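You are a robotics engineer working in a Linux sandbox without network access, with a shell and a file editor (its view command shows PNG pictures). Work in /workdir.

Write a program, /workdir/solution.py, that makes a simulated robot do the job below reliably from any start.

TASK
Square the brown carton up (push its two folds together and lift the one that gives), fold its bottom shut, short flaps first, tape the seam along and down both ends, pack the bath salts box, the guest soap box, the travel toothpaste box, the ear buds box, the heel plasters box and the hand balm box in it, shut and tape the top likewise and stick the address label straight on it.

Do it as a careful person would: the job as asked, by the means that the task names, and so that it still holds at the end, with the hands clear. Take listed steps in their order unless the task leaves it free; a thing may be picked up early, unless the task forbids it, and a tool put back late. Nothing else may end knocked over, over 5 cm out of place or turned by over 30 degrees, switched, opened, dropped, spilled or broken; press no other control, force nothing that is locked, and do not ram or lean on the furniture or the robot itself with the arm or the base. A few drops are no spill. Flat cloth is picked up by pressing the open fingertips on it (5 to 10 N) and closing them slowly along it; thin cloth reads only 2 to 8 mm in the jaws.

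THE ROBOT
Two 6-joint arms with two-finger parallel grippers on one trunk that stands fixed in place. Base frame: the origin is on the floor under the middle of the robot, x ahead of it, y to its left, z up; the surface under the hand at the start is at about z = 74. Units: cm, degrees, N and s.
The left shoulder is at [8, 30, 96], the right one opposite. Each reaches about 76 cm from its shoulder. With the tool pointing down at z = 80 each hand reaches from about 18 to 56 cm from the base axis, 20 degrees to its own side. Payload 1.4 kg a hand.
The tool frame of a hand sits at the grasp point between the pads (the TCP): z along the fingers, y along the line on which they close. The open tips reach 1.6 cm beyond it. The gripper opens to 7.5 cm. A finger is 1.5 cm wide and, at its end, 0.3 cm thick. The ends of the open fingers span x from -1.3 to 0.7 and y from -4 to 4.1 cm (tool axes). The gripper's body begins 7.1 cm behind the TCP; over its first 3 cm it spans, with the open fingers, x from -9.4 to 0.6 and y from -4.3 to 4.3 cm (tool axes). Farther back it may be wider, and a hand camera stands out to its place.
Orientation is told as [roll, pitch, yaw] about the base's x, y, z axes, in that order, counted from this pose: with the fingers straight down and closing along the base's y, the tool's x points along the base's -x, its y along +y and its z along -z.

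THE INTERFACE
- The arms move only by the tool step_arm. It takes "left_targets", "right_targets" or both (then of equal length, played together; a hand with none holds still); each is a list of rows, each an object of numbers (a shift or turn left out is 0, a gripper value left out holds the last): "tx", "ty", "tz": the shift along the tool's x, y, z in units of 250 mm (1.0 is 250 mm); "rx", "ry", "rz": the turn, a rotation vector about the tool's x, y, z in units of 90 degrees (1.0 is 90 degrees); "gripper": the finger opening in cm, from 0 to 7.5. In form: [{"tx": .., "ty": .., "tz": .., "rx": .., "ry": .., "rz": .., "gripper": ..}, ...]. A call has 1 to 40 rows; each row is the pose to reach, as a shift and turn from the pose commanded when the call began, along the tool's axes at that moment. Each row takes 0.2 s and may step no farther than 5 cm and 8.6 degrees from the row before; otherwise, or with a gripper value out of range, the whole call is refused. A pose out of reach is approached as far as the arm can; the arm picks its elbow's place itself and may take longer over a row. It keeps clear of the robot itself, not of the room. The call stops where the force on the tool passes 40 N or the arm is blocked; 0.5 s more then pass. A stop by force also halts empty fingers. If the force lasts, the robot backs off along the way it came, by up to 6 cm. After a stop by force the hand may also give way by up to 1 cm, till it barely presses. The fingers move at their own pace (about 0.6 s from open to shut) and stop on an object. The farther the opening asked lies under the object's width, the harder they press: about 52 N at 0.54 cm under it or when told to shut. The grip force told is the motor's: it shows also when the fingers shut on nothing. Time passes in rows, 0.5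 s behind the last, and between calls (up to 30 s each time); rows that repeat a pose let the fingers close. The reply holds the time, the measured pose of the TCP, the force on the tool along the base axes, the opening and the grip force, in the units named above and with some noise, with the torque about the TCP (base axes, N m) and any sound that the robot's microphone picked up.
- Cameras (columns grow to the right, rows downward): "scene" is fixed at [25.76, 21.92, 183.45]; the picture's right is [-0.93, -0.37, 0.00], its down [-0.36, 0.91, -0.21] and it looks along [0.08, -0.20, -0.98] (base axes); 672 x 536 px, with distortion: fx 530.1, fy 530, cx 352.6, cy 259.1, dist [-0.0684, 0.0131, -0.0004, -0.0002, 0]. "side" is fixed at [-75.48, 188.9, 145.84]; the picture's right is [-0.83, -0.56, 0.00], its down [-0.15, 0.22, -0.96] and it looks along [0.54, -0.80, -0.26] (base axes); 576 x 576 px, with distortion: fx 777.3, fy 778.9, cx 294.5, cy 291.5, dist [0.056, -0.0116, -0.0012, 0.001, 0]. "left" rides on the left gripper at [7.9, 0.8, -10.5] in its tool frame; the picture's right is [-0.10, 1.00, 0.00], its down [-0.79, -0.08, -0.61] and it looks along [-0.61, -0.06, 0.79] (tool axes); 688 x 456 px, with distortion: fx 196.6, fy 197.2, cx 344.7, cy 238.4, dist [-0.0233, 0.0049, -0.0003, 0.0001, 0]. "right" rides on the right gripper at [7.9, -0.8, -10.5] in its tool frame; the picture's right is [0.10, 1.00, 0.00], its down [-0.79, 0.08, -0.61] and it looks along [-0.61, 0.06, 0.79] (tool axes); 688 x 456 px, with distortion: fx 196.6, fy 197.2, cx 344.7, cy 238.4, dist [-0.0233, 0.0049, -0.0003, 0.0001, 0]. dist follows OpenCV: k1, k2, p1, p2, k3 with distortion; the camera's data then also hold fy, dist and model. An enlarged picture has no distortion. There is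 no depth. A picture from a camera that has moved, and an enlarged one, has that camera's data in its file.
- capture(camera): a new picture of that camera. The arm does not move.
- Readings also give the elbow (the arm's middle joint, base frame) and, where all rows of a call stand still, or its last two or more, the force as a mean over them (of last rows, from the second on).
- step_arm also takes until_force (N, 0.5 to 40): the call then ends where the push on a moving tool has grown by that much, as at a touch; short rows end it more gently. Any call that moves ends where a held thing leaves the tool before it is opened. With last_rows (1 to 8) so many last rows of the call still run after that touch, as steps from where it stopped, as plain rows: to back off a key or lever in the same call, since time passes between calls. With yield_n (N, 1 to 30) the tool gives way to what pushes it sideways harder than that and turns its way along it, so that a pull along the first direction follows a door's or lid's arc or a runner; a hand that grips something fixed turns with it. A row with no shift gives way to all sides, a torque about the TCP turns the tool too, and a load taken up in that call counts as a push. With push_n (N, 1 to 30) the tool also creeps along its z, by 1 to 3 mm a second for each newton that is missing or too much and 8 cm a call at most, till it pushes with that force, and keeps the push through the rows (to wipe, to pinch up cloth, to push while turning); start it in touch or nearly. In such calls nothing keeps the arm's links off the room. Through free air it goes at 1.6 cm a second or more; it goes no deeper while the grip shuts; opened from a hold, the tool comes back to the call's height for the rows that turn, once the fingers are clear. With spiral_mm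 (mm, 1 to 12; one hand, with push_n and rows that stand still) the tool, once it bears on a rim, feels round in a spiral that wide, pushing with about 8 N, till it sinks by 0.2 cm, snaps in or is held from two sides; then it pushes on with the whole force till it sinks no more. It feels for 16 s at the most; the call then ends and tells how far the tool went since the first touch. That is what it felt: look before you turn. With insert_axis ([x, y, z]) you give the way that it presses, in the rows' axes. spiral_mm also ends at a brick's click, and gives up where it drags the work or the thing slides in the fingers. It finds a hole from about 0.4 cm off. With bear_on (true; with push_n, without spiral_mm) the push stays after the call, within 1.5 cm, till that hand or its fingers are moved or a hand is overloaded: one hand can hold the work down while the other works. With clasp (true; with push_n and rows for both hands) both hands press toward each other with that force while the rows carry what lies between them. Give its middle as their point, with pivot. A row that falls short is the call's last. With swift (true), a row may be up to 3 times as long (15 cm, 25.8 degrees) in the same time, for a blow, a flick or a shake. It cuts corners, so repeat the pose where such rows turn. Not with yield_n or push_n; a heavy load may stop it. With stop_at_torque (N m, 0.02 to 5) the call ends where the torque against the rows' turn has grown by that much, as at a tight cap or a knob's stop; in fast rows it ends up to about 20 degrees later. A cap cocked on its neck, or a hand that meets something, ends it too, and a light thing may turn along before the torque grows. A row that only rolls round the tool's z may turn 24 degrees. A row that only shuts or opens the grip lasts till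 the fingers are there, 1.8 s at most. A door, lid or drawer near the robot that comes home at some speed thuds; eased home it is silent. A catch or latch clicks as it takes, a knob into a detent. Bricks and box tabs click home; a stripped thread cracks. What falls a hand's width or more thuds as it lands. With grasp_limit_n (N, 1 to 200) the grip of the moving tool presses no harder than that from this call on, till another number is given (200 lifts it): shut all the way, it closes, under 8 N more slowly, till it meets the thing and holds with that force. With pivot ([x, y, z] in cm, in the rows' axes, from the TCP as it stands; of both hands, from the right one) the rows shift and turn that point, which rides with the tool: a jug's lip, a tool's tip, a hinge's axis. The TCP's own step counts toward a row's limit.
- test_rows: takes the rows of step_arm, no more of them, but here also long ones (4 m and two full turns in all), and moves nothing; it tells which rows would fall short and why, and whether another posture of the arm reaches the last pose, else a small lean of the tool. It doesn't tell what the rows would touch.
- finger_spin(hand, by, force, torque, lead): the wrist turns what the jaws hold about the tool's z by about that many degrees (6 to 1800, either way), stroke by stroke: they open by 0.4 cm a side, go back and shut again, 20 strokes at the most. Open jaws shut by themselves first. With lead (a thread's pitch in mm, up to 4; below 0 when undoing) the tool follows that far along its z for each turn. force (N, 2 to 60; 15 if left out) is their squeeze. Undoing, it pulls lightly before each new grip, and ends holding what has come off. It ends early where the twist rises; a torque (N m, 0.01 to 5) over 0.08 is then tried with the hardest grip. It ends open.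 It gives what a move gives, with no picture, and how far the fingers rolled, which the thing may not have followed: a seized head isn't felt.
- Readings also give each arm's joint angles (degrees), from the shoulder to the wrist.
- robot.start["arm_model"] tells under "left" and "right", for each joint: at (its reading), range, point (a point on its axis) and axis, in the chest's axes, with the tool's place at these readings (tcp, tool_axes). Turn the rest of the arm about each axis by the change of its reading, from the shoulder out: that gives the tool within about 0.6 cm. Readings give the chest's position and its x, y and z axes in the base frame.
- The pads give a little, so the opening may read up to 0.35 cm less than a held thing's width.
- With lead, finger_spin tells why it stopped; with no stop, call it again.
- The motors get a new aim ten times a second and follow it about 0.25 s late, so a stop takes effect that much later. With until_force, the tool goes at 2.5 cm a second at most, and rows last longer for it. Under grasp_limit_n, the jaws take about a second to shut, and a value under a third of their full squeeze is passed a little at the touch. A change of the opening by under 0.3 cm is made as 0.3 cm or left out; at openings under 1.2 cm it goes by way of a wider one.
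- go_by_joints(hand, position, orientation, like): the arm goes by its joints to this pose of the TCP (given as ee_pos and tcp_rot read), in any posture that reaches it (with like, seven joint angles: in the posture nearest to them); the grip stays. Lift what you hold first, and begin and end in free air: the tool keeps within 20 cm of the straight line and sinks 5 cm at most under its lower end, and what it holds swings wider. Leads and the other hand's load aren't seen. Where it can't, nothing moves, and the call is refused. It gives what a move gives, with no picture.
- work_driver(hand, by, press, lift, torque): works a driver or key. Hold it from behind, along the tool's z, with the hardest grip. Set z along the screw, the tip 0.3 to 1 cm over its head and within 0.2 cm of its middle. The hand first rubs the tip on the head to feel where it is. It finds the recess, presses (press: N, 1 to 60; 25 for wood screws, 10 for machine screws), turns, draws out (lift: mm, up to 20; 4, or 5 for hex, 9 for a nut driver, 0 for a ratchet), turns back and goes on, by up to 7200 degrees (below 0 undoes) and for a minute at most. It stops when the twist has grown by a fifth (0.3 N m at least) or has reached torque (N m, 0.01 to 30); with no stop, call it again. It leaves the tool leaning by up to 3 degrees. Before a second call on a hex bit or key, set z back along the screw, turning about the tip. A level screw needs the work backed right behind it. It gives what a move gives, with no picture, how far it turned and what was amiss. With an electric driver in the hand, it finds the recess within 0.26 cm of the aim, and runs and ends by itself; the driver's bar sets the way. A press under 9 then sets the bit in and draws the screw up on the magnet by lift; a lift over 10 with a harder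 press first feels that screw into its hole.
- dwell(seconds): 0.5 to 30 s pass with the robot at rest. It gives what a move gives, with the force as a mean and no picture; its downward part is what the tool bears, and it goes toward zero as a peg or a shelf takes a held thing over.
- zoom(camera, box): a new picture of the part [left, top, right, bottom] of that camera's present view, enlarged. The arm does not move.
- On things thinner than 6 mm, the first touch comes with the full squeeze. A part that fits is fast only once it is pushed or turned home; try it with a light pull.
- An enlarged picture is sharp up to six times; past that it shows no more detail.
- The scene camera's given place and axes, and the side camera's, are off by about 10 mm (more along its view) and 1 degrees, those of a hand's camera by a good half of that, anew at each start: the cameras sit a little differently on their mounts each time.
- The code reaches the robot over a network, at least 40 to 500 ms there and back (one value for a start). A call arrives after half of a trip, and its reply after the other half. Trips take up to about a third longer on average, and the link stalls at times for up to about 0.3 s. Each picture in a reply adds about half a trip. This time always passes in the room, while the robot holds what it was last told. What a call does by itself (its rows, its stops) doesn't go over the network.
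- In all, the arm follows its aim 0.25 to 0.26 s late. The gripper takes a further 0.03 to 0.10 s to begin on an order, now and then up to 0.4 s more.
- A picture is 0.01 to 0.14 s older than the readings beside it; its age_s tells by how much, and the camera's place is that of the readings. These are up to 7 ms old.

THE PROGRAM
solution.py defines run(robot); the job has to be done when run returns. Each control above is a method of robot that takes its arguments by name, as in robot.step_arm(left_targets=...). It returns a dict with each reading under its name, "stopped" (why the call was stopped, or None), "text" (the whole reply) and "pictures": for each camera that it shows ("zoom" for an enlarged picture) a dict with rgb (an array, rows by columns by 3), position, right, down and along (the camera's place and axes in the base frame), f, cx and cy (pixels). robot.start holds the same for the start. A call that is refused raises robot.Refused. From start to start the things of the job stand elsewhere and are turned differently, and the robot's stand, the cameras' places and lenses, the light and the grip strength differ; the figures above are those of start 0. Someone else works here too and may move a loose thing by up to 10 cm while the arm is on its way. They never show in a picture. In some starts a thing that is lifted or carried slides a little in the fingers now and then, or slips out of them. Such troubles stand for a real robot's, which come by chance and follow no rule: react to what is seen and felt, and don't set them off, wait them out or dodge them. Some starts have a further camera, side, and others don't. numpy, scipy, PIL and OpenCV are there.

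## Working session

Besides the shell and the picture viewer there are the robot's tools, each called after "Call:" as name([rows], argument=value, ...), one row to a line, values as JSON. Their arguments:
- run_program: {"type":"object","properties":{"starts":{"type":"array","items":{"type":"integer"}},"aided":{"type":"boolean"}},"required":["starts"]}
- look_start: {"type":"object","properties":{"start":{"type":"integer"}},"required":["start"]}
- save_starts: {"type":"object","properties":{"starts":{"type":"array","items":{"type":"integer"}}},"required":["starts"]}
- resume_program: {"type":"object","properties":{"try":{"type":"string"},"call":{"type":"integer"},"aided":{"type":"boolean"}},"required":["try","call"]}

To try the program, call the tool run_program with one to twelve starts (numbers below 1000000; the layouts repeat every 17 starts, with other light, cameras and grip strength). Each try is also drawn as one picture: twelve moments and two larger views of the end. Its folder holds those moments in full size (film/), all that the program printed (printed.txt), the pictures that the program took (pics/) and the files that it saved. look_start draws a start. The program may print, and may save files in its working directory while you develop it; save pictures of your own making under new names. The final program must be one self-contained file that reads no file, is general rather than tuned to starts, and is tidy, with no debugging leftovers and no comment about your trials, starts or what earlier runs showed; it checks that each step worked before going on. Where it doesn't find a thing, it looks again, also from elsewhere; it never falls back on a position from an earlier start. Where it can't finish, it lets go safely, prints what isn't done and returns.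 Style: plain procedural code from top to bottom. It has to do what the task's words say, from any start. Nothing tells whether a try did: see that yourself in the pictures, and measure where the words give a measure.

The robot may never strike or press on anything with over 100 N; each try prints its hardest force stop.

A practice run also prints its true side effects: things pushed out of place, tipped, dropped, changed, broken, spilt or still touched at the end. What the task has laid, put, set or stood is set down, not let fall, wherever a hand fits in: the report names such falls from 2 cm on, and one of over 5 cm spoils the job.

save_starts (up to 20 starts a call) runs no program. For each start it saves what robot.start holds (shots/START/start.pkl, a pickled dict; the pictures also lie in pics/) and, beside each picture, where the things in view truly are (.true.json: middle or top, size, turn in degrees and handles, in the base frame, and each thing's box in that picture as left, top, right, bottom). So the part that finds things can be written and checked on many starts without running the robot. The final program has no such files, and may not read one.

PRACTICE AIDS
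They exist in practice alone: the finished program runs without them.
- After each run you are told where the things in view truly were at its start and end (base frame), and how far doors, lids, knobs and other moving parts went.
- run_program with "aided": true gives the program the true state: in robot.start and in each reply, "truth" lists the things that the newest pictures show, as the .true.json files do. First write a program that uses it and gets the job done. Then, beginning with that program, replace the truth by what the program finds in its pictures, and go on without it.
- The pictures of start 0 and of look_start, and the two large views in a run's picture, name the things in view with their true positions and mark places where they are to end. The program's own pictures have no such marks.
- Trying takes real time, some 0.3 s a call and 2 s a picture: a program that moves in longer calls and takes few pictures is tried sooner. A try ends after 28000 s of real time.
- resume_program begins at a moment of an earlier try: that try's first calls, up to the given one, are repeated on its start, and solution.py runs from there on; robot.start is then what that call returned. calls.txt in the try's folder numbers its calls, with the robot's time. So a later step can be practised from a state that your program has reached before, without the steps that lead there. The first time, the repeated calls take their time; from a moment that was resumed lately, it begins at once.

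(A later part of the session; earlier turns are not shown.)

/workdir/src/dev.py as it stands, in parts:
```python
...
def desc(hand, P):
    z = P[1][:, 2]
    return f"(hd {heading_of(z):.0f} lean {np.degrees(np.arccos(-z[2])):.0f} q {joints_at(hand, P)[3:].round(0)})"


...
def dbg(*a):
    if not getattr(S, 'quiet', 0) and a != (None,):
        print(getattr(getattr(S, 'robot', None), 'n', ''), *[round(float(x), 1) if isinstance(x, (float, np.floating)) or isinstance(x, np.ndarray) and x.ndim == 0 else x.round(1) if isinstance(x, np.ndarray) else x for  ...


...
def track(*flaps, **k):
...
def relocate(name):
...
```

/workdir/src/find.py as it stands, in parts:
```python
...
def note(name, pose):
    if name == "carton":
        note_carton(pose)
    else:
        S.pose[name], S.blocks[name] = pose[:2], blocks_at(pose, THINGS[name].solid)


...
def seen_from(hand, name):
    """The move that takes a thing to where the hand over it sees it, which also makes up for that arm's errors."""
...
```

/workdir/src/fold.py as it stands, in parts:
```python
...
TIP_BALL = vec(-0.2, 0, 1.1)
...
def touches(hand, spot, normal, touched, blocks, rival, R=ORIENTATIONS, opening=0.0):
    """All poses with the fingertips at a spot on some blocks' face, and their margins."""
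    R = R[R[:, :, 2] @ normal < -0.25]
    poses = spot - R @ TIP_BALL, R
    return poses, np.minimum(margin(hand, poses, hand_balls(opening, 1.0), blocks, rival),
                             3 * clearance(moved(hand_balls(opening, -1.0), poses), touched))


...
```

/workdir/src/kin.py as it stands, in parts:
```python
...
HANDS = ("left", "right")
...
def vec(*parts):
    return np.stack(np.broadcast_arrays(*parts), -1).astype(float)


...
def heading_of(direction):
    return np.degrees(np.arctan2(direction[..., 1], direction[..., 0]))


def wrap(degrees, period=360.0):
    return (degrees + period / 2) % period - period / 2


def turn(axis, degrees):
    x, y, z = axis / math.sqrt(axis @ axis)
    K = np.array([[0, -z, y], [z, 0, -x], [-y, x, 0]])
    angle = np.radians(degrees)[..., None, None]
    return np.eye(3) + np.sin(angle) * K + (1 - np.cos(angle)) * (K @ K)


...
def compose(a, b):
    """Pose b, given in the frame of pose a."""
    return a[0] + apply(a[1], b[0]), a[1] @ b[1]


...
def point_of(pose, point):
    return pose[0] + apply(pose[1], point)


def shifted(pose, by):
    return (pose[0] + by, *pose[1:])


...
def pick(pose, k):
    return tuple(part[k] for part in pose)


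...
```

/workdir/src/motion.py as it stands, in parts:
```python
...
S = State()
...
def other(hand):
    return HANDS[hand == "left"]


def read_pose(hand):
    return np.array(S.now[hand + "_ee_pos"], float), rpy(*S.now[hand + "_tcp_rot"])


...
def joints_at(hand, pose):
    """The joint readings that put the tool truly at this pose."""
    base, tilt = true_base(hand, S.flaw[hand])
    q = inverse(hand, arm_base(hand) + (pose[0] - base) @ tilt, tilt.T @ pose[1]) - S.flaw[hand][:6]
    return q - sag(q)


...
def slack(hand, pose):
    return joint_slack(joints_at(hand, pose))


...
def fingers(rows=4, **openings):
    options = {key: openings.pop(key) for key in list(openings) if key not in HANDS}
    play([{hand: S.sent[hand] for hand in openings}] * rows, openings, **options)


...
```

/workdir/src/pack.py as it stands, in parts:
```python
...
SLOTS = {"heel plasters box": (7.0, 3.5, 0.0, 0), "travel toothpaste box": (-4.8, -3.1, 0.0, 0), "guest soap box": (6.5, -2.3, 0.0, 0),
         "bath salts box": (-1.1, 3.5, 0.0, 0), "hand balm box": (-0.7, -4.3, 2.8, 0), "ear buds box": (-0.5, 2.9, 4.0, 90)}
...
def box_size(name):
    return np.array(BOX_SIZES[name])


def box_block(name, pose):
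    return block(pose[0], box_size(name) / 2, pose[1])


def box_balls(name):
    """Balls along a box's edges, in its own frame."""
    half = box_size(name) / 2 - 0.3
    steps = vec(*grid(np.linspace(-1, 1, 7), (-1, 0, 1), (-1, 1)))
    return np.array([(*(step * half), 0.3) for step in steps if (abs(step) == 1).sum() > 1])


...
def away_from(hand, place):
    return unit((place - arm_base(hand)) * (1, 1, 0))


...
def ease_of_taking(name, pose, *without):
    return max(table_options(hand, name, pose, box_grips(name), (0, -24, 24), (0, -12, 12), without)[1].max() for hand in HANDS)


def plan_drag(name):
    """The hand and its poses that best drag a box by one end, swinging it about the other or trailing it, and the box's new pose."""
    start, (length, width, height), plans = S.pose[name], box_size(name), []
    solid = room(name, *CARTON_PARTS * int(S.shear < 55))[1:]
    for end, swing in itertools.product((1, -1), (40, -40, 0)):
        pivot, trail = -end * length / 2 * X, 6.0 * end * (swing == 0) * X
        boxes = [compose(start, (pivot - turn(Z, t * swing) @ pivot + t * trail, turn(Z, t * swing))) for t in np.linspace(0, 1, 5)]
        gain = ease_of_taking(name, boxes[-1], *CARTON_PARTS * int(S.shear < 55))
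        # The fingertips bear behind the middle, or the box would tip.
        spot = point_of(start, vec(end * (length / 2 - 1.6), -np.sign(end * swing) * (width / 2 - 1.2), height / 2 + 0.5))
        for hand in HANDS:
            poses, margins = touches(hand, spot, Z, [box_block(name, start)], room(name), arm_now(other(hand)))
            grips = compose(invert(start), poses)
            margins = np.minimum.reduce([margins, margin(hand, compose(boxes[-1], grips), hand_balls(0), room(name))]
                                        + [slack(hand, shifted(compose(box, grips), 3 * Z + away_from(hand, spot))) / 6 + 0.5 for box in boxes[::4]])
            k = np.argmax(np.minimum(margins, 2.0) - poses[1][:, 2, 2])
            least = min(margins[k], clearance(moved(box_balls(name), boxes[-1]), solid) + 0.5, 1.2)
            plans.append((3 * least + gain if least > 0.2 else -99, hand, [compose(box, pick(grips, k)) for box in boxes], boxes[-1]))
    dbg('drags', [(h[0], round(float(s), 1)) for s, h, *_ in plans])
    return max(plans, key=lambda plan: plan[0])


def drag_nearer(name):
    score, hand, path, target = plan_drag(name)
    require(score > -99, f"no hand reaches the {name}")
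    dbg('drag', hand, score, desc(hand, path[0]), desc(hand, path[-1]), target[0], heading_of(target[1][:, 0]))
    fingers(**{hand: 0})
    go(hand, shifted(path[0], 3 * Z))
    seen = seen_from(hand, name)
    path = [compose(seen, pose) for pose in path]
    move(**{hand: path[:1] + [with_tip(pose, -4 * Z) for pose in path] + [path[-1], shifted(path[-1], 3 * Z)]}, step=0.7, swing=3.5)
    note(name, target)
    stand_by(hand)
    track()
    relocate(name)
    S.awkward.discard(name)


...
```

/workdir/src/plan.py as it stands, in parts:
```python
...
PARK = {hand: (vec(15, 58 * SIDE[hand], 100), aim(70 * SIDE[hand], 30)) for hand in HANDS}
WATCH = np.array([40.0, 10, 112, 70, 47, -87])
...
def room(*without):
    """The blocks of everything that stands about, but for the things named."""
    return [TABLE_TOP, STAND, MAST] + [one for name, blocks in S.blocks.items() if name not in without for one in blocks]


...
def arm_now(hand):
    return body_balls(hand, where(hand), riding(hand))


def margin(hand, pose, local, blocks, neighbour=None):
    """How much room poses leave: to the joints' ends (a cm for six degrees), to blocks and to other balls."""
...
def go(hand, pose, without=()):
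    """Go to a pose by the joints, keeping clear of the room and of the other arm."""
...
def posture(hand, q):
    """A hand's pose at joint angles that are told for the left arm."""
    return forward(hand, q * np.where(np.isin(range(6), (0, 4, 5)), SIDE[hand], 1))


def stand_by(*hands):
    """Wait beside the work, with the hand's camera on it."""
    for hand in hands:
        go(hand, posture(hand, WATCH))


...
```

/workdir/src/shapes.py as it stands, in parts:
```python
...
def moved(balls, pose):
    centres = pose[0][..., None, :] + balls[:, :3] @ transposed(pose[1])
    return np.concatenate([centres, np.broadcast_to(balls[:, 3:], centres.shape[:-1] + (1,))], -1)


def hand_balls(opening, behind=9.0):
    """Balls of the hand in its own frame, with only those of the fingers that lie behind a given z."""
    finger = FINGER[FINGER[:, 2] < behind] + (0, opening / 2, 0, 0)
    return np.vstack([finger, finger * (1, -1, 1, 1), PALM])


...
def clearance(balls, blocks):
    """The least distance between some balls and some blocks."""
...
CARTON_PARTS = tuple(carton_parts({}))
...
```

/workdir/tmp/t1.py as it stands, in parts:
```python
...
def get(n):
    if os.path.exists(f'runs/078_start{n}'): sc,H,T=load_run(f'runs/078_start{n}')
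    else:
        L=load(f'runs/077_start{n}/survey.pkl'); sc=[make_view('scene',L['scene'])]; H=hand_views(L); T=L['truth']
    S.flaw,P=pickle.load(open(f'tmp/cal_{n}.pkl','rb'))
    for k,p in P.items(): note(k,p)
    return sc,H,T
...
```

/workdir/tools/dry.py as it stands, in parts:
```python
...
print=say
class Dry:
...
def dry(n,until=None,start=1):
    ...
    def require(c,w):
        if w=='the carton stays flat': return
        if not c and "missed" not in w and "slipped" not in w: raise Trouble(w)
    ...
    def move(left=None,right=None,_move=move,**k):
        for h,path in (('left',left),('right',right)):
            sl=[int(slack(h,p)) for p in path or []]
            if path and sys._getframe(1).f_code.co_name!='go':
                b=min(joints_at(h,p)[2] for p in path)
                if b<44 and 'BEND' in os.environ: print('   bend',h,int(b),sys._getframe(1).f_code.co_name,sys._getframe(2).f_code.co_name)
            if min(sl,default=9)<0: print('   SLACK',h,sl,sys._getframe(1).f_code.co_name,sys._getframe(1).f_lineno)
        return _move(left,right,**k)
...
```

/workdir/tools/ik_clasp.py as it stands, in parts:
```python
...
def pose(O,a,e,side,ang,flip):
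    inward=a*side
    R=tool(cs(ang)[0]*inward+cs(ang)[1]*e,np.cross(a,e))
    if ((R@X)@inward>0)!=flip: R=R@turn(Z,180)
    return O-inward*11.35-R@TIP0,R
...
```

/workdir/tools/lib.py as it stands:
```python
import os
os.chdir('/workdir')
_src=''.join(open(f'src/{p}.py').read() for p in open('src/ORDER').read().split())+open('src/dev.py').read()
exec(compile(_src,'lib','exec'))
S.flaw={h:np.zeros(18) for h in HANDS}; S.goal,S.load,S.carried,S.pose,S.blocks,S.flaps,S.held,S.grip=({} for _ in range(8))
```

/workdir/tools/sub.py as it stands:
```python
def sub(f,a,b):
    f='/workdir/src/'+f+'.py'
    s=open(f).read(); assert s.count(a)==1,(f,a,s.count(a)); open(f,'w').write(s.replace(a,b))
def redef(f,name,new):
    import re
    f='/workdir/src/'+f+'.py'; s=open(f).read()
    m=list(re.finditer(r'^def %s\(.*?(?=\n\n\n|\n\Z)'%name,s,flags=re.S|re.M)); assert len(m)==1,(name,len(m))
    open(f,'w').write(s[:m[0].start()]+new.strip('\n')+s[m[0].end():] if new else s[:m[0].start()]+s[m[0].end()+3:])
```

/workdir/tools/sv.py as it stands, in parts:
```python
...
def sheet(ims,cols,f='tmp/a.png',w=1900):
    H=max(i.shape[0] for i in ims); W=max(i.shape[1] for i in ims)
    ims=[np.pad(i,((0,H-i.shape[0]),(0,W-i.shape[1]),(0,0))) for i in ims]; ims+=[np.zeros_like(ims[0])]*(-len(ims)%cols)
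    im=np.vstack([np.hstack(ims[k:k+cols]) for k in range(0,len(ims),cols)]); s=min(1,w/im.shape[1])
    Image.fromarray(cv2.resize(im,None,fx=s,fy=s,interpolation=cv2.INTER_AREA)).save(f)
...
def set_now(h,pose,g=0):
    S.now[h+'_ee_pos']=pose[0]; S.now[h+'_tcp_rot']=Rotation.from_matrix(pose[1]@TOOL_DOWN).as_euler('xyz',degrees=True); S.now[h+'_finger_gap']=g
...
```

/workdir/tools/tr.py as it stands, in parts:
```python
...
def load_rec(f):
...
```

```bash
cd /workdir; export OMP_NUM_THREADS=1 OPENBLAS_NUM_THREADS=1; cat tmp/t1.py | head -40; cat > tmp/p1.py <<'E'
exec(open('/workdir/tools/dry.py').read().rsplit("if __name__",1)[0])
for n in range(17):
    sc,H,T=get(n)
    for h in HANDS: set_now(h,PARK[h]); S.sent[h]=read_pose(h)
    out=[]
    for name in SLOTS:
        p=S.pose[name]; e=ease_of_taking(name,p); e2=ease_of_taking(name,p,*S.blocks)
        if e<1.0: out.append(f"{name[:6]} {p[0][:2].round(0)} yaw {wrap(heading_of(p[1][:,0]),180):.0f} ease {e:.1f}/{e2:.1f} gap to carton {clearance(moved(box_balls(name),p),[b for k in CARTON_PARTS for b in S.blocks.get(k,[])]):.1f}")
    print(n,*out,sep='\n    ')
E
python3 tmp/p1.py; grep -n "def touches" -A22 src/*.py
```

```text
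exec(open('/workdir/tools/sv.py').read())
def get(n):
    if os.path.exists(f'runs/078_start{n}'): sc,H,T=load_run(f'runs/078_start{n}')
    else:
        L=load(f'runs/077_start{n}/survey.pkl'); sc=[make_view('scene',L['scene'])]; H=hand_views(L); T=L['truth']
    S.flaw,P=pickle.load(open(f'tmp/cal_{n}.pkl','rb'))
    for k,p in P.items(): note(k,p)
    return sc,H,T
if __name__=='__main__':
  ims=[]
  for n in range(17):
    sc,H,T=get(n); v=sc[0]
    P=vec(*np.meshgrid(np.arange(115,0,-0.4),np.arange(90,-90,-0.4),indexing='ij'),74)
    px,_=project(v.lens,view_pose(v),P)
    im=np.clip(cv2.remap(v.rgb,px.astype(np.float32),None,cv2.INTER_LINEAR),0,255).astype(np.uint8)
    for y in range(-80,81,20): cv2.line(im,(int((90-y)/0.4),0),(int((90-y)/0.4),8),(255,0,0),1)
    for x in range(20,101,20): cv2.line(im,(0,int((115-x)/0.4)),(8,int((115-x)/0.4)),(255,0,0),1)
    cv2.putText(im,str(n),(15,25),0,0.7,(255,0,0),2)
    ims.append(im)
  sheet(ims,4)
0
1
    travel [69. 15.] yaw -65 ease 1.0/1.2 gap to carton 4.9
2
    heel p [56. 15.] yaw 86 ease 0.8/1.5 gap to carton 99.0
    travel [67. -0.] yaw 84 ease -0.1/0.7 gap to carton 3.2
    ear bu [ 67. -38.] yaw 73 ease 0.5/1.0 gap to carton 3.7
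3
    travel [63.  9.] yaw 86 ease 1.0/1.0 gap to carton 4.9
4
    travel [64. 16.] yaw -69 ease 1.0/1.5 gap to carton 11.8
5
    travel [70.  3.] yaw 87 ease -1.9/-1.9 gap to carton 5.4
6
7
    ear bu [ 63. -14.] yaw -79 ease 1.0/1.0 gap to carton 5.0
8
9
10
    heel p [23. 22.] yaw 66 ease 0.7/1.5 gap to carton 8.0
11
12
    ear bu [67. -0.] yaw -74 ease 0.0/1.0 gap to carton 2.0
13
    travel [65.  3.] yaw 89 ease 0.7/0.7 gap to carton 10.9
14
    travel [71.  7.] yaw -80 ease -0.1/-0.1 gap to carton 7.6
    ear bu [ 68. -11.] yaw -82 ease 0.1/0.1 gap to carton 7.1
15
    ear bu [67. -3.] yaw 80 ease 0.7/1.0 gap to carton 8.8
16
src/fold.py:59:def touches(hand, spot, normal, touched, blocks, rival, R=ORIENTATIONS, opening=0.0):
src/fold.py-60-    """All poses with the fingertips at a spot on some blocks' face, and their margins."""
src/fold.py-61-    R = R[R[:, :, 2] @ normal < -0.25]
src/fold.py-62-    poses = spot - R @ TIP_BALL, R
src/fold.py-63-    return poses, np.minimum(margin(hand, poses, hand_balls(opening, 1.0), blocks, rival),
src/fold.py-64-                             3 * clearance(moved(hand_balls(opening, -1.0), poses), touched))
src/fold.py-65-
src/fold.py-66-
src/fold.py-67-def best_touch(hand, spot, normal, rival, shifts=()):
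src/fold.py-68-    """The pose that presses most squarely on a spot of the carton and leaves room, also for these shifts, and its margin."""
src/fold.py-69-    poses, margins = touches(hand, spot, normal, room(), room(*CARTON_PARTS), rival)
src/fold.py-70-    margins = np.minimum.reduce([margins] + [slack(hand, shifted(poses, by)) / 6 for by in (4 * normal, *shifts)])
src/fold.py-71-    k = np.argmax(np.minimum(margins, 2.0) - poses[1][:, :, 2] @ normal)
src/fold.py-72-    return pick(poses, k), margins[k]
src/fold.py-73-
src/fold.py-74-
src/fold.py-75-def ghost(spot, out):
src/fold.py-76-    """Balls about where a hand will be that reaches for a spot from outside and above."""
src/fold.py-77-    return np.array([(*(spot + d * unit(out + 1.5 * Z)), d / 3) for d in (1, 4, 8, 12)])
src/fold.py-78-
src/fold.py-79-
src/fold.py-80-def push_flap(hand, face, end, path, tip, holding):
src/fold.py-81-    """Fold a flap as hard as it takes, while the other hand backs the light carton."""
```

```bash
cd /workdir; export OMP_NUM_THREADS=1 OPENBLAS_NUM_THREADS=1; grep -n "def hand_balls" -B14 -A16 src/shapes.py; cat > tmp/e.py <<'E'
exec(open('/workdir/tools/sub.py').read())
redef('pack','plan_drag','''def plan_push(name):
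    """The hand and its poses that best swing a box round by pushing on a side near one end, and the box's new pose."""
    start, (length, width, height), plans = S.pose[name], box_size(name), []
    lever, light = length / 2 - 1.4, CARTON_PARTS * int(S.shear < 55)
    for end, side, swing in itertools.product((1, -1), (1, -1), (30, 45, 60)):
        pivot, R = -end * (length ** 2 + width ** 2) / 14 / lever * X, turn(Z, -end * side * np.linspace(0, swing, 4))
        boxes = compose(start, (pivot - R @ pivot, R))
        target = pick(boxes, -1)
        spots = point_of(boxes, vec(end * lever, side * (width / 2 + 0.5), 1.6 - height / 2))
        normal = side * start[1][:, 1]
        spots = np.vstack([spots[0] + 1.2 * normal, spots])
        for hand in HANDS:
            poses, margins = touches(hand, spots[1], normal, [box_block(name, start)], room(name), arm_now(other(hand)))
            near = np.argsort(-margins)[:300]
            R = poses[1][near]
            margins = np.minimum.reduce([margins[near], 3 * clearance(moved(hand_balls(0, -1.0), (spots[-1] - R @ TIP_BALL, R)), [box_block(name, target)])]
                                        + [margin(hand, (spot - R @ TIP_BALL, R), hand_balls(0, 1.0), room(name)) for spot in (spots[0], spots[0] + 4 * Z, spots[-1])]
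                                        + [slack(hand, (spots[-1] + away_from(hand, spots[-1]) - R @ TIP_BALL, R)) / 6 + 0.5])
            k = margins.argmax()
            least = min(margins[k], clearance(moved(box_balls(name), target), room(name, *light)[1:]) + 0.5, 1.0)
            if least > 0.2:
                plans.append((2 * least + ease_of_taking(name, target) - swing / 300, hand, [(spot - R[k] @ TIP_BALL, R[k]) for spot in spots], target))
    dbg('pushes', [(h[0], round(float(s), 1)) for s, h, *_ in plans])
    require(plans, f"no hand reaches the {name}")
    return max(plans, key=lambda plan: plan[0])
''')
redef('pack','drag_nearer','''def push_round(name):
    score, hand, path, target = plan_push(name)
    dbg('push', hand, score, desc(hand, path[0]), desc(hand, path[-1]), target[0], heading_of(target[1][:, 0]))
    fingers(**{hand: 0})
    go(hand, shifted(path[0], 4 * Z))
    seen = seen_from(hand, name)
    path = [compose(seen, pose) for pose in path]
    move(**{hand: path + [path[-2], shifted(path[-2], 4 * Z)]}, step=0.7)
    note(name, target)
    stand_by(hand)
    track()
    relocate(name)
    S.awkward.discard(name)
''')
sub('pack','            drag_nearer(name)','            push_round(name)')
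E
python3 tmp/e.py; cat > tmp/p2.py <<'E'
exec(open('/workdir/tools/dry.py').read().rsplit("if __name__",1)[0])
for n in (2,5,12,13,14,15):
    sc,H,T=get(n)
    for h in HANDS: set_now(h,posture(h,WATCH)); S.sent[h]=read_pose(h)
    for name in SLOTS:
        p=S.pose[name]; e=ease_of_taking(name,p)
        if e<0.75:
            print(n,name,p[0][:2].round(0),f"yaw {wrap(heading_of(p[1][:,0]),180):.0f} ease {e:.1f}"); t=time.process_time()
            try: score, hand, path, target = plan_push(name)
            except Trouble as e: print(e); continue
            print('  ->',hand,round(score,1),desc(hand,path[0]),int(joints_at(hand,path[-1])[2]),target[0].round(0),int(heading_of(target[1][:,0])),'ease',ease_of_taking(name,target).round(1),'cpu',round(time.process_time()-t))
E
python3 tmp/p2.py
```

```text
10-    (-4.9, 1.2, -4.3, 1.0), (-0.4, 1.7, -6.2, 1.1), (-2.5, 1.7, -6.2, 1.1), (-4.6, 1.7, -6.2, 1.1),
11-    (-6.6, 1.7, -6.0, 1.1), (-8.6, 1.7, -6.5, 1.1)])
12-PALM = np.array(
13-    [(x, y, -8.3, 1.3) for x in (-8.3, -5.7, -3.1, -0.5) for y in (-3.3, -1.1, 1.1, 3.3)]
14-    + [(-4.4, 0, -11.5, 3.0), (-4.4, 0, -14.5, 3.0), (-8.2, 0, -10.4, 1.8), (-4.4, 0, -17.0, 3.6)]
15-    + [(x, 0, -12.6, 0.8) for x in (-0.5, 1.0, 2.5, 4.0, 5.5, 7.0)] + [(8.5, 0, -12.1, 2.0)])
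16-TIP = vec(-0.2, 0, 1.6)
17-
18-
19-def moved(balls, pose):
20-    centres = pose[0][..., None, :] + balls[:, :3] @ transposed(pose[1])
21-    return np.concatenate([centres, np.broadcast_to(balls[:, 3:], centres.shape[:-1] + (1,))], -1)
22-
23-
24:def hand_balls(opening, behind=9.0):
25-    """Balls of the hand in its own frame, with only those of the fingers that lie behind a given z."""
26-    finger = FINGER[FINGER[:, 2] < behind] + (0, opening / 2, 0, 0)
27-    return np.vstack([finger, finger * (1, -1, 1, 1), PALM])
28-
29-
30-def arm_balls(hand, q):
31-    (shoulder, elbow, bend, wrist, centre, _), _ = arm_chain(hand, q)
32-    motor = centre + 6.5 * turn(Z, q[..., 0]) @ turn(Y, q[..., 1:4].sum(-1) - 180) @ X
33-    links = ((0.8 * shoulder + 0.2 * elbow, elbow, 4, 4.5), (elbow, bend, 1, 6.0), (elbow, elbow, 1, 7.5),
34-             (bend, wrist, 5, 4.2), (wrist, centre, 2, 3.9), (wrist, motor, 2, 3.1), (centre, motor, 2, 3.1))
35-    centres = np.stack([a + (b - a) * (k + 1) / n for a, b, n, _ in links for k in range(n)], -2)
36-    radii = np.array([[r] for _, _, n, r in links for _ in range(n)])
37-    return np.concatenate([centres, np.broadcast_to(radii, centres.shape[:-1] + (1,))], -1)
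38-
39-
40-def body_balls(hand, pose, local):
2 travel toothpaste box [67. -0.] yaw 84 ease -0.1
 pushes [('l', 2.9), ('r', 2.9), ('l', 3.0), ('r', 2.1), ('l', 0.9), ('r', 1.1), ('l', 2.3), ('r', 2.5)]
  -> left 3.0 (hd -31 lean 48 q [-12.   4. 107.]) 51 [69. -1. 75.] 38 ease 1.5 cpu 2
2 ear buds box [ 67. -38.] yaw 73 ease 0.5
 pushes [('r', 3.4), ('r', 3.4), ('r', 3.3), ('r', 2.9), ('r', 2.9), ('r', 3.3)]
  -> right 3.4 (hd -60 lean 36 q [ 31.  30. 103.]) 41 [ 68. -38.  76.] 42 ease 1.5 cpu 1
5 travel toothpaste box [70.  3.] yaw 87 ease -1.9
 pushes [('l', 0.6), ('l', 1.0), ('l', 0.1), ('l', 2.3), ('r', 2.3), ('r', 2.0)]
  -> left 2.3 (hd -28 lean 60 q [-21.  -1.  76.]) 43 [71.  4. 75.] 117 ease 0.4 cpu 1
12 ear buds box [67. -0.] yaw -74 ease 0.0
 pushes [('l', 1.1), ('r', 0.8), ('l', 1.8), ('r', 1.6), ('l', 1.5), ('l', 2.5), ('r', 3.4), ('r', 3.4), ('r', 3.3)]
  -> right 3.4 (hd 0 lean 36 q [ 16.  15. 110.]) 41 [68.  1. 76.] 136 ease 1.5 cpu 2
13 travel toothpaste box [65.  3.] yaw 89 ease 0.7
 pushes [('l', 2.9), ('r', 2.9), ('l', 3.4), ('r', 3.0), ('l', 3.3), ('l', 3.4), ('r', 3.4), ('l', 3.4), ('r', 3.4), ('l', 2.8), ('r', 3.3)]
  -> left 3.4 (hd -16 lean 48 q [ -1. -17.  74.]) 43 [67.  4. 75.] 119 ease 1.5 cpu 2
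14 travel toothpaste box [71.  7.] yaw -80 ease -0.1
 pushes [('l', 0.0), ('l', 0.9), ('l', -0.5), ('l', 3.1), ('r', 2.2)]
  -> left 3.1 (hd -28 lean 60 q [-20.  -0.  79.]) 44 [72.  7. 75.] 130 ease 1.2 cpu 1
14 ear buds box [ 68. -11.] yaw -82 ease 0.1
 pushes [('l', 2.9), ('r', 2.9), ('l', 3.2), ('r', 3.4), ('r', 3.3), ('r', 2.0), ('r', 2.8), ('r', 2.8)]
  -> right 3.4 (hd 0 lean 48 q [ -7.  22. -66.]) 50 [ 70. -12.  76.] 52 ease 1.5 cpu 2
15 ear buds box [67. -3.] yaw 80 ease 0.7
 pushes [('l', 3.4), ('r', 3.4), ('l', 3.4), ('r', 3.2), ('l', 3.3), ('l', 0.7), ('r', 0.7), ('l', 1.7), ('r', 2.5), ('r', 2.2)]
  -> left 3.4 (hd -31 lean 48 q [-2.  1. 91.]) 50 [68. -3. 76.] 50 ease 1.5 cpu 2
```

```bash
cd /workdir; grep -n "checkpoint 08" runs/104_start8/log.txt; sed -n '/checkpoint 08/,$p' runs/104_start8/log.txt | cut -c1-250 | head -24; grep -n "left the tool\|slipped\|leaves\|heard" runs/09[0-9]_start*/log.txt runs/10*_start*/log.txt | grep -v "rip\|snap" | cut -c1-220 | head; cat runs/104_start8/printed.txt | tail -5
```

```text
86:DONE fold the long bottom flaps cpu 4 == checkpoint 08 at call 346 t=914.5
DONE fold the long bottom flaps cpu 4 == checkpoint 08 at call 346 t=914.5
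348 SEEN gun -0.0,-0.0,-1 moved 0.2
352 SEEN gun 0.0,-0.1,-0 moved 0.1
  [call 356 step_arm: stopped in row 10 (right hand): the held thing left the tool; the comm F [-0.4, 0.3, -0.3] [-0.5, -0.3, -0.1]]
356 TROUBLE Trouble('a move was stopped') @ tape_seam:2188 > go:675 > move:322 > play:347  th=87.4 fb=53 ft=2 rb=91 [45.9, -14.3, 86.6] -27.0 90
Trouble: a move was stopped
364 TRACK true [49.7 -7.6 86.6] hd -27 up [-0.  0. -1.] th 87 fb=53 ft=2 lb=89 rb=91 | prior (0.2,-0.1,-0.0) hd -0.1 sh -0  | seen (0.1,-0.1,-0.0) hd -0.1 sh -0  0.91
371 SEEN gun 3.8,2.9,82 moved 0.0
372 TROUBLE Trouble('a place is out of reach') @ tape_seam:2187 > take_gun:2007 > go:654 > require:191  th=87.4 fb=53 ft=2 lb=89 rb=91 [45.9, -14.3, 86.6] -27.0 90
Trouble: a place is out of reach
378 TRACK true [49.7 -7.6 86.6] hd -27 up [-0.  0. -1.] th 87 fb=53 ft=2 lb=89 rb=91 | prior (0.1,-0.1,-0.0) hd -0.1 sh -0  | seen (0.1,-0.1,-0.0) hd -0.1 sh -0  0.9
382 SEEN gun 3.8,2.9,83 moved 0.1
383 TROUBLE Trouble('a place is out of reach') @ tape_seam:2187 > take_gun:2007 > go:654 > require:191  th=87.4 fb=53 ft=2 lb=89 rb=91 [45.9, -14.3, 86.6] -27.0 90
Trouble: a place is out of reach
389 TRACK true [49.7 -7.6 86.6] hd -27 up [-0.  0. -1.] th 87 fb=53 ft=2 lb=89 rb=91 | prior (0.1,-0.1,-0.0) hd -0.1 sh -0  | seen (0.1,-0.1,-0.0) hd -0.2 sh -0  0.91
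393 SEEN gun 3.9,2.9,83 moved 0.0
394 TROUBLE Trouble('a place is out of reach') @ tape_seam:2187 > take_gun:2007 > go:654 > require:191  th=87.4 fb=53 ft=2 lb=89 rb=91 [45.9, -14.3, 86.6] -27.0 90
Trouble: a place is out of reach
400 TRACK true [49.7 -7.6 86.6] hd -27 up [-0.  0. -1.] th 87 fb=53 ft=2 lb=89 rb=91 | prior (0.1,-0.1,-0.0) hd -0.2 sh -0  | seen (0.1,-0.1,-0.0) hd -0.2 sh -0  0.91
== checkpoint end at call 401 t=974.6
runs/097_start8/log.txt:181:  [call 488 heard: thud]
runs/097_start8/log.txt:196:  [call 523 heard: thud]
runs/097_start8/log.txt:215:  [call 571 heard: thud]
runs/099_start8/log.txt:104:  [call 403 heard: thud]
runs/099_start8/log.txt:109:  [call 426 step_arm: stopped in row 6 (right hand): the held thing left the tool; the comma F [0.0, 0.2, -0.4] [-4.4, 3.1, -1.2]]
runs/104_start8/log.txt:89:  [call 356 step_arm: stopped in row 10 (right hand): the held thing left the tool; the comm F [-0.4, 0.3, -0.3] [-0.5, -0.3, -0.1]]
356 tape the bottom Trouble: a move was stopped
372 tape the bottom Trouble: a place is out of reach
383 tape the bottom Trouble: a place is out of reach
394 tape the bottom Trouble: a place is out of reach
GAVE UP tape the bottom
```

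```bash
cd /workdir; cat src/find.py
```

```text
# ---------------------------------------------------------------- finding things and calibrating

def thing(colours, parts, height, width=5.0, round=(), solid=None, anchor=np.zeros(3)):
    """Its colours and parts, the height of its frame, the width and middle of its patch of colour, and the blocks to keep clear of."""
    return SimpleNamespace(colours=colours, parts=parts, height=height, width=width, round=round, solid=solid or parts, anchor=anchor)


BOX_SIZES = {"heel plasters box": (7.5, 5.0, 2.4), "travel toothpaste box": (11.5, 3.4, 2.8), "guest soap box": (8.2, 5.2, 3.0),
             "bath salts box": (8.8, 5.2, 4.0), "hand balm box": (5.6, 4.8, 4.0), "ear buds box": (7.8, 4.8, 3.8)}
BOX_COLOURS = ("red pink", "white green", "purple", "white pink", "yellow", "blue pink")
LABEL = block((0, 0, 0), (3.8, 5.7, 0.02))
THINGS = {
    "carton": thing("brown tape", carton_shape(90.0, (0.0,) * 8), TABLE + 0.62, 25),
    "leaflet": thing("white brown tape", [block((0, -2.95, 0), (21, 0.2, 14.85), turn(X, -26.8))], 87.3),
    "gun": thing("red tape", [block((-9, -1.7, -0.4), (6.35, 1.1, 2.1)), block((3.6, 0.9, 0.1), (5.3, 5.3, 2.4)),
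                              block((3.6, 0.9, 2.55), (3.65, 3.65, 0.05)), block((14.17, -5.05, 0.1), (1.2, 1.2, 2.6))], 76.9, 10,
                 round=(1, 2, 3), anchor=vec(3.6, 0.9, 0)),
    "label": thing("white", [LABEL], 81.5, 8, solid=[LABEL, block((0, 2.6, -3.8), (6, 5.9, 3.7))]),
    **{name: thing(colours, [block((0, 0, 0), np.array(size) / 2)], TABLE + size[2] / 2)
       for (name, size), colours in zip(BOX_SIZES.items(), BOX_COLOURS)}}
ON_TABLE = np.array([1.0, 1, 0, 0, 0, 4])
FLAW_SPREAD = {"scene": np.array([0.7, 0.7, 2.0, 0.8, 0.8, 0.8]),
               **{hand: np.array([0.4, 0.4, 0.5, 2.2, 1.5, 3.5, 0.4, 0.4, 1.1, 0.4, 0.4, 0.4, 0.2, 0.25, 0.3, 0.2, 0.4, 0]) for hand in HANDS}}
UNKNOWN = [block((70, 0, 78), (52, 80, 4.5)), block((75, 0, 90), (15, 60, 14))]
# Postures of the left arm from which its camera sees the table; the right arm takes their mirror images.
SURVEY = np.array([(35, 6, 152, -50, 70, 86), (8, 28, 120, 75, 65, -99), (25, 30, 102, 76, 56, 54), (-45, 44, 74, 77, -19, 73),
                   (-44, 57, 47, 69, -23, 108), (-51, 54, 37, 75, -34, -91), (-64, 14, 158, -75, -27, -99), (-66, -1, 158, -40, -76, 47)], float)


def note(name, pose):
    if name == "carton":
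        note_carton(pose)
    else:
        S.pose[name], S.blocks[name] = pose[:2], blocks_at(pose, THINGS[name].solid)


def forget(name):
    if name in S.pose:
        S.former[name] = S.pose.pop(name)
    for key in CARTON_PARTS if name == "carton" else [name]:
        S.blocks.pop(key, None)


def surroundings(name, by=3.0):
    """Points round a thing, that far out."""
    return (corners_of(name)[:, None] + by * vec(*grid((-1, 1), (-1, 1), (-0.3, 0.3)))).reshape(-1, 3)


def without_others(view, name):
    """A view with all known things but one left out."""
    taken = sum((silhouette(view, known, corners_of(known))[0] for known in THINGS if known in S.pose and known != name), np.uint8(~view.free))
    return SimpleNamespace(**{**vars(view), "free": view.free & (cv2.dilate(taken, np.ones((2, 2))) == 0)})


def colour_votes(views, places, colours):
    """For each place of a grid, in how many views it has one of these colours and in how many it is in sight."""
    votes = 0
    for view in views:
        pixels, depth = project(view.coarse, view_pose(view), places)
        layers = np.dstack([share_of(view, colours) * view.free, view.free])
        votes = votes + cv2.remap(layers, pixels.astype(np.float32), None, cv2.INTER_LINEAR) * (depth > 5)[..., None]
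    return votes


def patches(views, name):
    """Places where the views have a patch of a thing's colours."""
    places = vec(*np.meshgrid(np.arange(10, 92), np.arange(-72, 72)), THINGS[name].height)
    votes = colour_votes(views, places, THINGS[name].colours)
    near, wide = (cv2.GaussianBlur(votes[..., 0] / (votes[..., 1] + 0.2), (0, 0), k * THINGS[name].width) for k in (0.35, 1.0))
    peaks = (near - wide == cv2.dilate(near - wide, np.ones((5, 5)))) & (near - wide > 0.04)
    return places[peaks][np.argsort((wide - near)[peaks])[:6]]


def quality_of(views, name):
    quality, in_sight = likeness(views, name)
    return quality @ in_sight / (in_sight.sum() + 0.05)


def find(name, views, axes=turn(Z, np.arange(0, 180, 30.0)), places=None):
    """Search views for a thing that is turned about one of these ways; gives how well it fits, or 0."""
    whole, views, tries, results = views, [without_others(view, name) for view in views], [], [(0, None)]
    for place, R in itertools.product(patches(views, name) if places is None else places, axes):
        S.pose[name] = place - R @ THINGS[name].anchor, R
        tries.append((outline_score(views, [name]), S.pose[name]))
    starts = []
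    for _, S.pose[name] in sorted(tries, key=lambda one: -one[0])[:4]:
        climb(lambda changes: outline_score(views, [name], changes), name, 2 * ON_TABLE)
        starts.append(S.pose[name])
    if name in S.former:
        starts += [(S.former[name][0], turn(Z, by) @ S.former[name][1]) for by in ((0, 90) if name in BOX_SIZES else (0,))]
    for S.pose[name] in starts:
        if quality_of(views, name) > 0.2:
            edges = snap_to_edges(whole, [name], {name: 3 * ON_TABLE}, (1.5, 1.2, 0.8, 0.5, 0.35, 0.35))[name]
            fit = quality_of(views, name) + 2 * edges
            results.append((fit * (fit > 1.3), S.pose[name]))
    fit, pose = max(results, key=lambda one: one[0])
    S.pose.pop(name, None)
    if fit:
        note(name, pose)
    else:
        forget(name)
    return fit


def flat_axes(heading):
    """The carton's axes when it lies on its front wall with its bottom to the robot."""
    along = toward(heading)
    return axes_of(along, -Z, np.cross(along, -Z))


HINTS = {"carton": [flat_axes(np.arange(-135, -44, 15.0))], "label": [turn(Z, np.arange(-150, -29, 30.0))],
         "leaflet": [turn(Z, vec(-90)), vec(*grid(np.arange(66, 100, 6), np.arange(-30, 31, 10), 87.3))],
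         "gun": [turn(Z, np.arange(0, 360, 20.0))]}


RESTING = np.concatenate([turn(Z, np.arange(0, 360, 30.0)) @ R for R in (np.eye(3), turn(X, 180), turn(X, -90), turn(Y, 90))])


def find_all(views):
    """Search views for all things that are not known yet; of the two white boxes, the one that fits better comes first."""
    white = {name: 0 for name in BOX_SIZES if "white" in THINGS[name].colours and name not in S.pose}
    for name in THINGS:
        if name not in S.pose and name not in white:
            find(name, views, *HINTS.get(name, ()))
    for name in white:
        white[name] = find(name, views)
        forget(name)
    for name in sorted(white, key=white.get, reverse=True):
        find(name, views)


def found():
    return [name for name in THINGS if name in S.pose]


def calibrate(scene_views, hand_views):
    """Fit the flaws of arms and cameras and the places of all things to the views; gives the things that fit badly or are missing."""
    def fit_all(*reaches):
        return snap_to_edges(views, found(), {**FLAW_SPREAD, **{name: 3 * ON_TABLE for name in found()}}, reaches)

    views = scene_views + hand_views
    find_all(scene_views)
    if len(found()) < 3:
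        return list(THINGS)
    for hand in HANDS:
        own = [view for view in hand_views if view.camera == hand]
        climb(lambda changes: outline_score(own, found(), changes), hand, np.r_[2, 2, 2, 3, 3, 3, np.zeros(12)], 2)
    shares = fit_all(2.0, 1.6, 1.2, 0.8, 0.5)
    doubtful = ["hand balm box"] + [name for name in THINGS if shares.get(name, 0) < 0.7]
    for _ in range(3):
        for name in doubtful:
            forget(name)
        find_all(views)
        shares = fit_all(1.2, 1.0, 0.8, 0.6, 0.5, 0.35, 0.35)
        doubtful = [name for name in THINGS if shares.get(name, 0) < 0.55]
        if not doubtful:
            break
    dbg(' '.join(f'{k[:2]}{x*100:.0f}' for k, x in shares.items()))
    return doubtful


def survey_poses(hand):
    return [posture(hand, q) for q in SURVEY]


def survey():
    """Look at the table from above and from both hands, to find the things and the flaws of arms and cameras."""
    for name in THINGS:
        forget(name)
    S.blocks["unknown"] = UNKNOWN
    fingers(left=0, right=0)
    park(*sorted(HANDS, key=lambda hand: -abs(where(hand)[0][1])))
    scene_views, hand_views = shoot("scene"), []
    for hand in HANDS:
        for pose in survey_poses(hand):
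            go(hand, pose)
            rest()
            hand_views += shoot(hand)
        park(hand)
    del S.blocks["unknown"]
    missing = [name for name in calibrate(scene_views, hand_views) if name not in S.pose]
    require(not missing, "found no " + ", ".join(missing))
    S.near_edge, S.home = min(corners_of(name)[:, 0].min() for name in THINGS), S.pose["gun"]
    S.seen = carton_state()


def views_of(name):
    """Enlarged views of a thing from all the cameras that face it."""
    return [view for camera in S.wide for view in shoot(camera, surroundings(name))]


def viewpoint(hand, points, normal):
    """A pose from which a hand's camera sees points of a surface as squarely as it can, past its own fingers."""
    rng, mount, middle = np.random.default_rng(0), true_mount(hand), points.mean(0)
    eyes = middle + rng.uniform(14, 30, (6000, 1)) * unit(normal + 0.5 * Z + rng.normal(0, 0.5, (6000, 3)))
    R = ORIENTATIONS[rng.integers(len(ORIENTATIONS), size=6000)]
    poses = eyes - R @ mount[0], R
    sight = unit(((points[:, None] - eyes)[..., None, :] @ R @ mount[1])[..., 0, :])
    past = (sight[..., 2] > 0.7) & ((sight[..., 1] < -0.15) | (abs(sight[..., 0]) > 0.4))
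    poses, facing = pick(poses, past.all(0)), unit(eyes - middle)[past.all(0)] @ normal
    margins = margin(hand, poses, riding(hand), room(), arm_now(other(hand)))
    return pick(poses, np.argmax(np.minimum(margins, 3) + facing))


def search(name):
    """Find a thing that is not where it was: from here, with the arms out of the way, and then from elsewhere."""
    forget(name)
    views = [view for camera in S.wide for view in shoot(camera)]
    for hand, pose in [(hand, PARK[hand]) for hand in HANDS] + [pair for poses in zip(*map(survey_poses, HANDS)) for pair in zip(HANDS, poses)]:
        if find(name, views, *HINTS.get(name, ())):
            return
        if margin(hand, pose, riding(hand), room(), arm_now(other(hand))) > 1:
            go(hand, pose)
            views += shoot(hand) + (shoot("scene") if pose is PARK[hand] else [])
    raise Trouble(f"the {name} is nowhere to be seen")


def relocate(name):
    """Look anew at a thing that lies on the table; gives the shift and turn by which it was found off."""
    before = S.pose.get(name) or S.former[name]
    if name == "carton":
        track()
    elif name not in S.pose or snap_to_edges(views_of(name), [name], {name: ON_TABLE})[name] < 0.55:
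        search(name)
    return compose(S.pose[name], invert(before))


def stayed(name):
    """Look at a thing that a hand has come near to; gives the small move of it that was seen."""
    before, hands = S.pose[name], dict(S.sent)
    moved_by = relocate(name)
    same = all(S.sent[hand] is hands[hand] for hand in HANDS)
    require(same and norm(S.pose[name][0] - before[0]) < 1.2 and angle_between(S.pose[name][1], before[1]) < 8, f"the {name} has moved")
    return moved_by


def seen_from(hand, name):
    """The move that takes a thing to where the hand over it sees it, which also makes up for that arm's errors."""
    before, spread = S.pose[name], np.array([1.0, 1.0, 0.4, 0, 0, 4])
    views = shoot(hand, surroundings(name))
    if views:
        climb(lambda changes: outline_score(views, [name], changes), name, spread)
        fit, seen = snap_to_edges(views, [name], {name: spread})[name], S.pose[name]
        note(name, before)
        dbg('seen from', hand, fit * 100, seen[0] - before[0], angle_between(seen[1], before[1]))
        if fit > 0.6 and norm(seen[0] - before[0]) < 2.4 and angle_between(seen[1], before[1]) < 8:
            return compose(seen, invert(before))
    return stayed(name)


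def swing_flap(views, flap):
    """Set a flap to the angle at which the views show its edges best."""
    others, now = others_than("carton"), S.flaps.get(flap, 0.0)
    own = wireframe("carton")[1][0] == 3 + CARTON_PARTS.index(flap)

    def support(angle):
        change = np.r_[np.zeros(7), [(angle - now) * (one == flap) for one in FLAPS]]
        profiles = [edge_profiles(view, "carton", {"carton": change}, 0.4, others) for view in views]
        contrast = np.concatenate([contrast[own[k], 4:-4].max(1) for k, _, contrast, _, _ in profiles])
        return (contrast / (contrast + 0.08) - 0.45).sum() - abs(angle - now) / 25

    S.flaps[flap] = max(np.r_[now, np.arange(-10.0, 101, 4)], key=support)


def fit_carton(flaps):
    """How well the carton fits new views of it, and its state."""
    views = views_of("carton")
    climb(lambda changes: outline_score(views, ["carton"], changes), "carton", np.r_[1.5 * ON_TABLE, 6.0])
    snap_to_edges(views, ["carton"], {"carton": np.r_[2 * ON_TABLE, 8.0, np.zeros(8)]}, (1.2, 0.8, 0.5))
    for flap in flaps:
        swing_flap(views, flap)
    spread = np.r_[2 * ON_TABLE, 8.0, [5.0 * (flap in flaps) for flap in FLAPS]]
    return snap_to_edges(views, ["carton"], {"carton": spread}, (0.5, 0.35, 0.35))["carton"], carton_state()


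def track(*flaps):
    """Look anew at the carton: its place, its shear and the angles of these flaps.

    If it is not as expected, search for it on any side: from here, and then with the arms out of the way."""
    expected = carton_state()
    fits = [fit_carton(flaps)]
    for hands in ((), HANDS):
        if max(fit for fit, _ in fits) < 0.6:
            suppose(expected)
            park(*hands)
            views = [view for camera in S.wide for view in shoot(camera)]
            for state in (expected, S.seen):
                suppose(state)
                if find("carton", views, RESTING if S.shear > 55 else flat_axes(np.arange(-180, 0, 15.0))):
                    fits.append(fit_carton(flaps))
    fit, state = max(fits, key=lambda one: one[0])
    suppose(state if fit > 0.45 else expected)
    require(fit > 0.45, "the carton is not to be made out")
    S.seen = state
    return fit


def take_up(hand, name, grip, balls):
    forget(name)
    S.held[hand], S.grip[hand], S.carried[hand] = name, grip, moved(balls, invert(grip))


def empty_hand(hand):
    for table in (S.grip, S.carried, S.load):
        table.pop(hand, None)
    return S.held.pop(hand)


def let_go(hand, pose, opening):
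    """Open the fingers from the thing that they have set down at this pose."""
    note(empty_hand(hand), pose)
    fingers(**{hand: opening}, grasp_limit_n=200)


def look_in_hand(hand):
    """Measure how a thing sits in the hand that holds it."""
    name, before = S.held[hand], S.grip[hand]
    require(gap(hand) > 1.2, f"the {name} has slipped out")
    S.pose[name] = compose(where(hand), invert(before))
    views, spread = views_of(name), np.array([0.6, 0.6, 0.6, 4, 4, 4])
    fit = snap_to_edges(views, [name], {name: spread})[name]
    if fit < 0.6:
        climb(lambda changes: outline_score(views, [name], changes), name, 2 * spread)
        fit = snap_to_edges(views, [name], {name: spread})[name]
    dbg('in hand fit', 100 * fit)
    if fit > 0.5:
        S.grip[hand] = compose(invert(S.pose[name]), where(hand))
        S.carried[hand] = moved(moved(S.carried[hand], before), invert(S.grip[hand]))
    del S.pose[name]
    S.blocks.pop(name, None)
```

```bash
cd /workdir; export OMP_NUM_THREADS=1 OPENBLAS_NUM_THREADS=1; cat tools/tr.py | head -30; ls runs/104_start8/rec_03[5-9]*; cat > tmp/v1.py <<'E'
exec(open('/workdir/tools/tr.py').read().split("if __name__")[0])
L,V,T=load_rec('runs/104_start8/rec_0371_relocate.pkl')
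print(L['truth'].get('red tape gun'))
print([(v.camera,v.rgb.shape) for v in V])
sheet([np.clip(v.rgb,0,255).astype(np.uint8) for v in V],3)
E
python3 tmp/v1.py
```

```text
"""offline replay of recorded carton tracks"""
exec(open('/workdir/tools/lib.py').read())
import glob,sys,copy
def load_rec(f):
    global views_of
    L=pickle.load(open(f,'rb')); S.__dict__.update(copy.deepcopy(L['prior'])); S.robot=None
    V=[]
    for r in L['rec'][:3]:
        S.now=r['now']; V.append(_make_view(r['camera'],dict(r['pic'],rgb=cv2.imdecode(r['pic']['rgb'],1))))
    views_of=lambda name:V
    return L,V,carton_truth(L['truth'])
runs/104_start8/rec_0352_relocate.pkl
runs/104_start8/rec_0364_track.pkl
runs/104_start8/rec_0371_relocate.pkl
runs/104_start8/rec_0378_track.pkl
runs/104_start8/rec_0382_relocate.pkl
runs/104_start8/rec_0389_track.pkl
runs/104_start8/rec_0393_relocate.pklTraceback (most recent call last):
  File "/workdir/tmp/v1.py", line 5, in <module>
    sheet([np.clip(v.rgb,0,255).astype(np.uint8) for v in V],3)
    ^^^^^
NameError: name 'sheet' is not defined
```

```bash
cd /workdir; export OMP_NUM_THREADS=1 OPENBLAS_NUM_THREADS=1; grep -n "def sheet" -A10 tools/*.py | head -14; cat >> tools/lib.py <<'E'

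def sheet(ims,cols,h=400,out='/workdir/tmp/a.png'):
    from PIL import Image
    ims=[np.clip(i,0,255).astype(np.uint8) for i in ims]
    ims=[cv2.resize(i,(int(i.shape[1]*h/i.shape[0]),h),interpolation=cv2.INTER_AREA) for i in ims]
    w=max(i.shape[1] for i in ims); ims=[np.pad(i,((0,0),(0,w-i.shape[1]),(0,0))) for i in ims]
    ims+=[ims[0]*0]*(-len(ims)%cols)
    Image.fromarray(np.vstack([np.hstack(ims[k:k+cols]) for k in range(0,len(ims),cols)])).save(out)
E
python3 tmp/v1.py
```

```text
tools/sv.py:28:def sheet(ims,cols,f='tmp/a.png',w=1900):
tools/sv.py-29-    H=max(i.shape[0] for i in ims); W=max(i.shape[1] for i in ims)
tools/sv.py-30-    ims=[np.pad(i,((0,H-i.shape[0]),(0,W-i.shape[1]),(0,0))) for i in ims]; ims+=[np.zeros_like(ims[0])]*(-len(ims)%cols)
tools/sv.py-31-    im=np.vstack([np.hstack(ims[k:k+cols]) for k in range(0,len(ims),cols)]); s=min(1,w/im.shape[1])
tools/sv.py-32-    Image.fromarray(cv2.resize(im,None,fx=s,fy=s,interpolation=cv2.INTER_AREA)).save(f)
tools/sv.py-33-def set_truth(T):
tools/sv.py-34-    for k,t in T.items():
tools/sv.py-35-        n=NAMES.get(k,k)
tools/sv.py-36-        if n not in THINGS: continue
tools/sv.py-37-        p=np.array(t['centre'])
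tools/sv.py-38-        if n=='carton': R=flat_axes(t['yaw']); note(n,(p-R@wall_frame('front',S.shear)[0],R))
```

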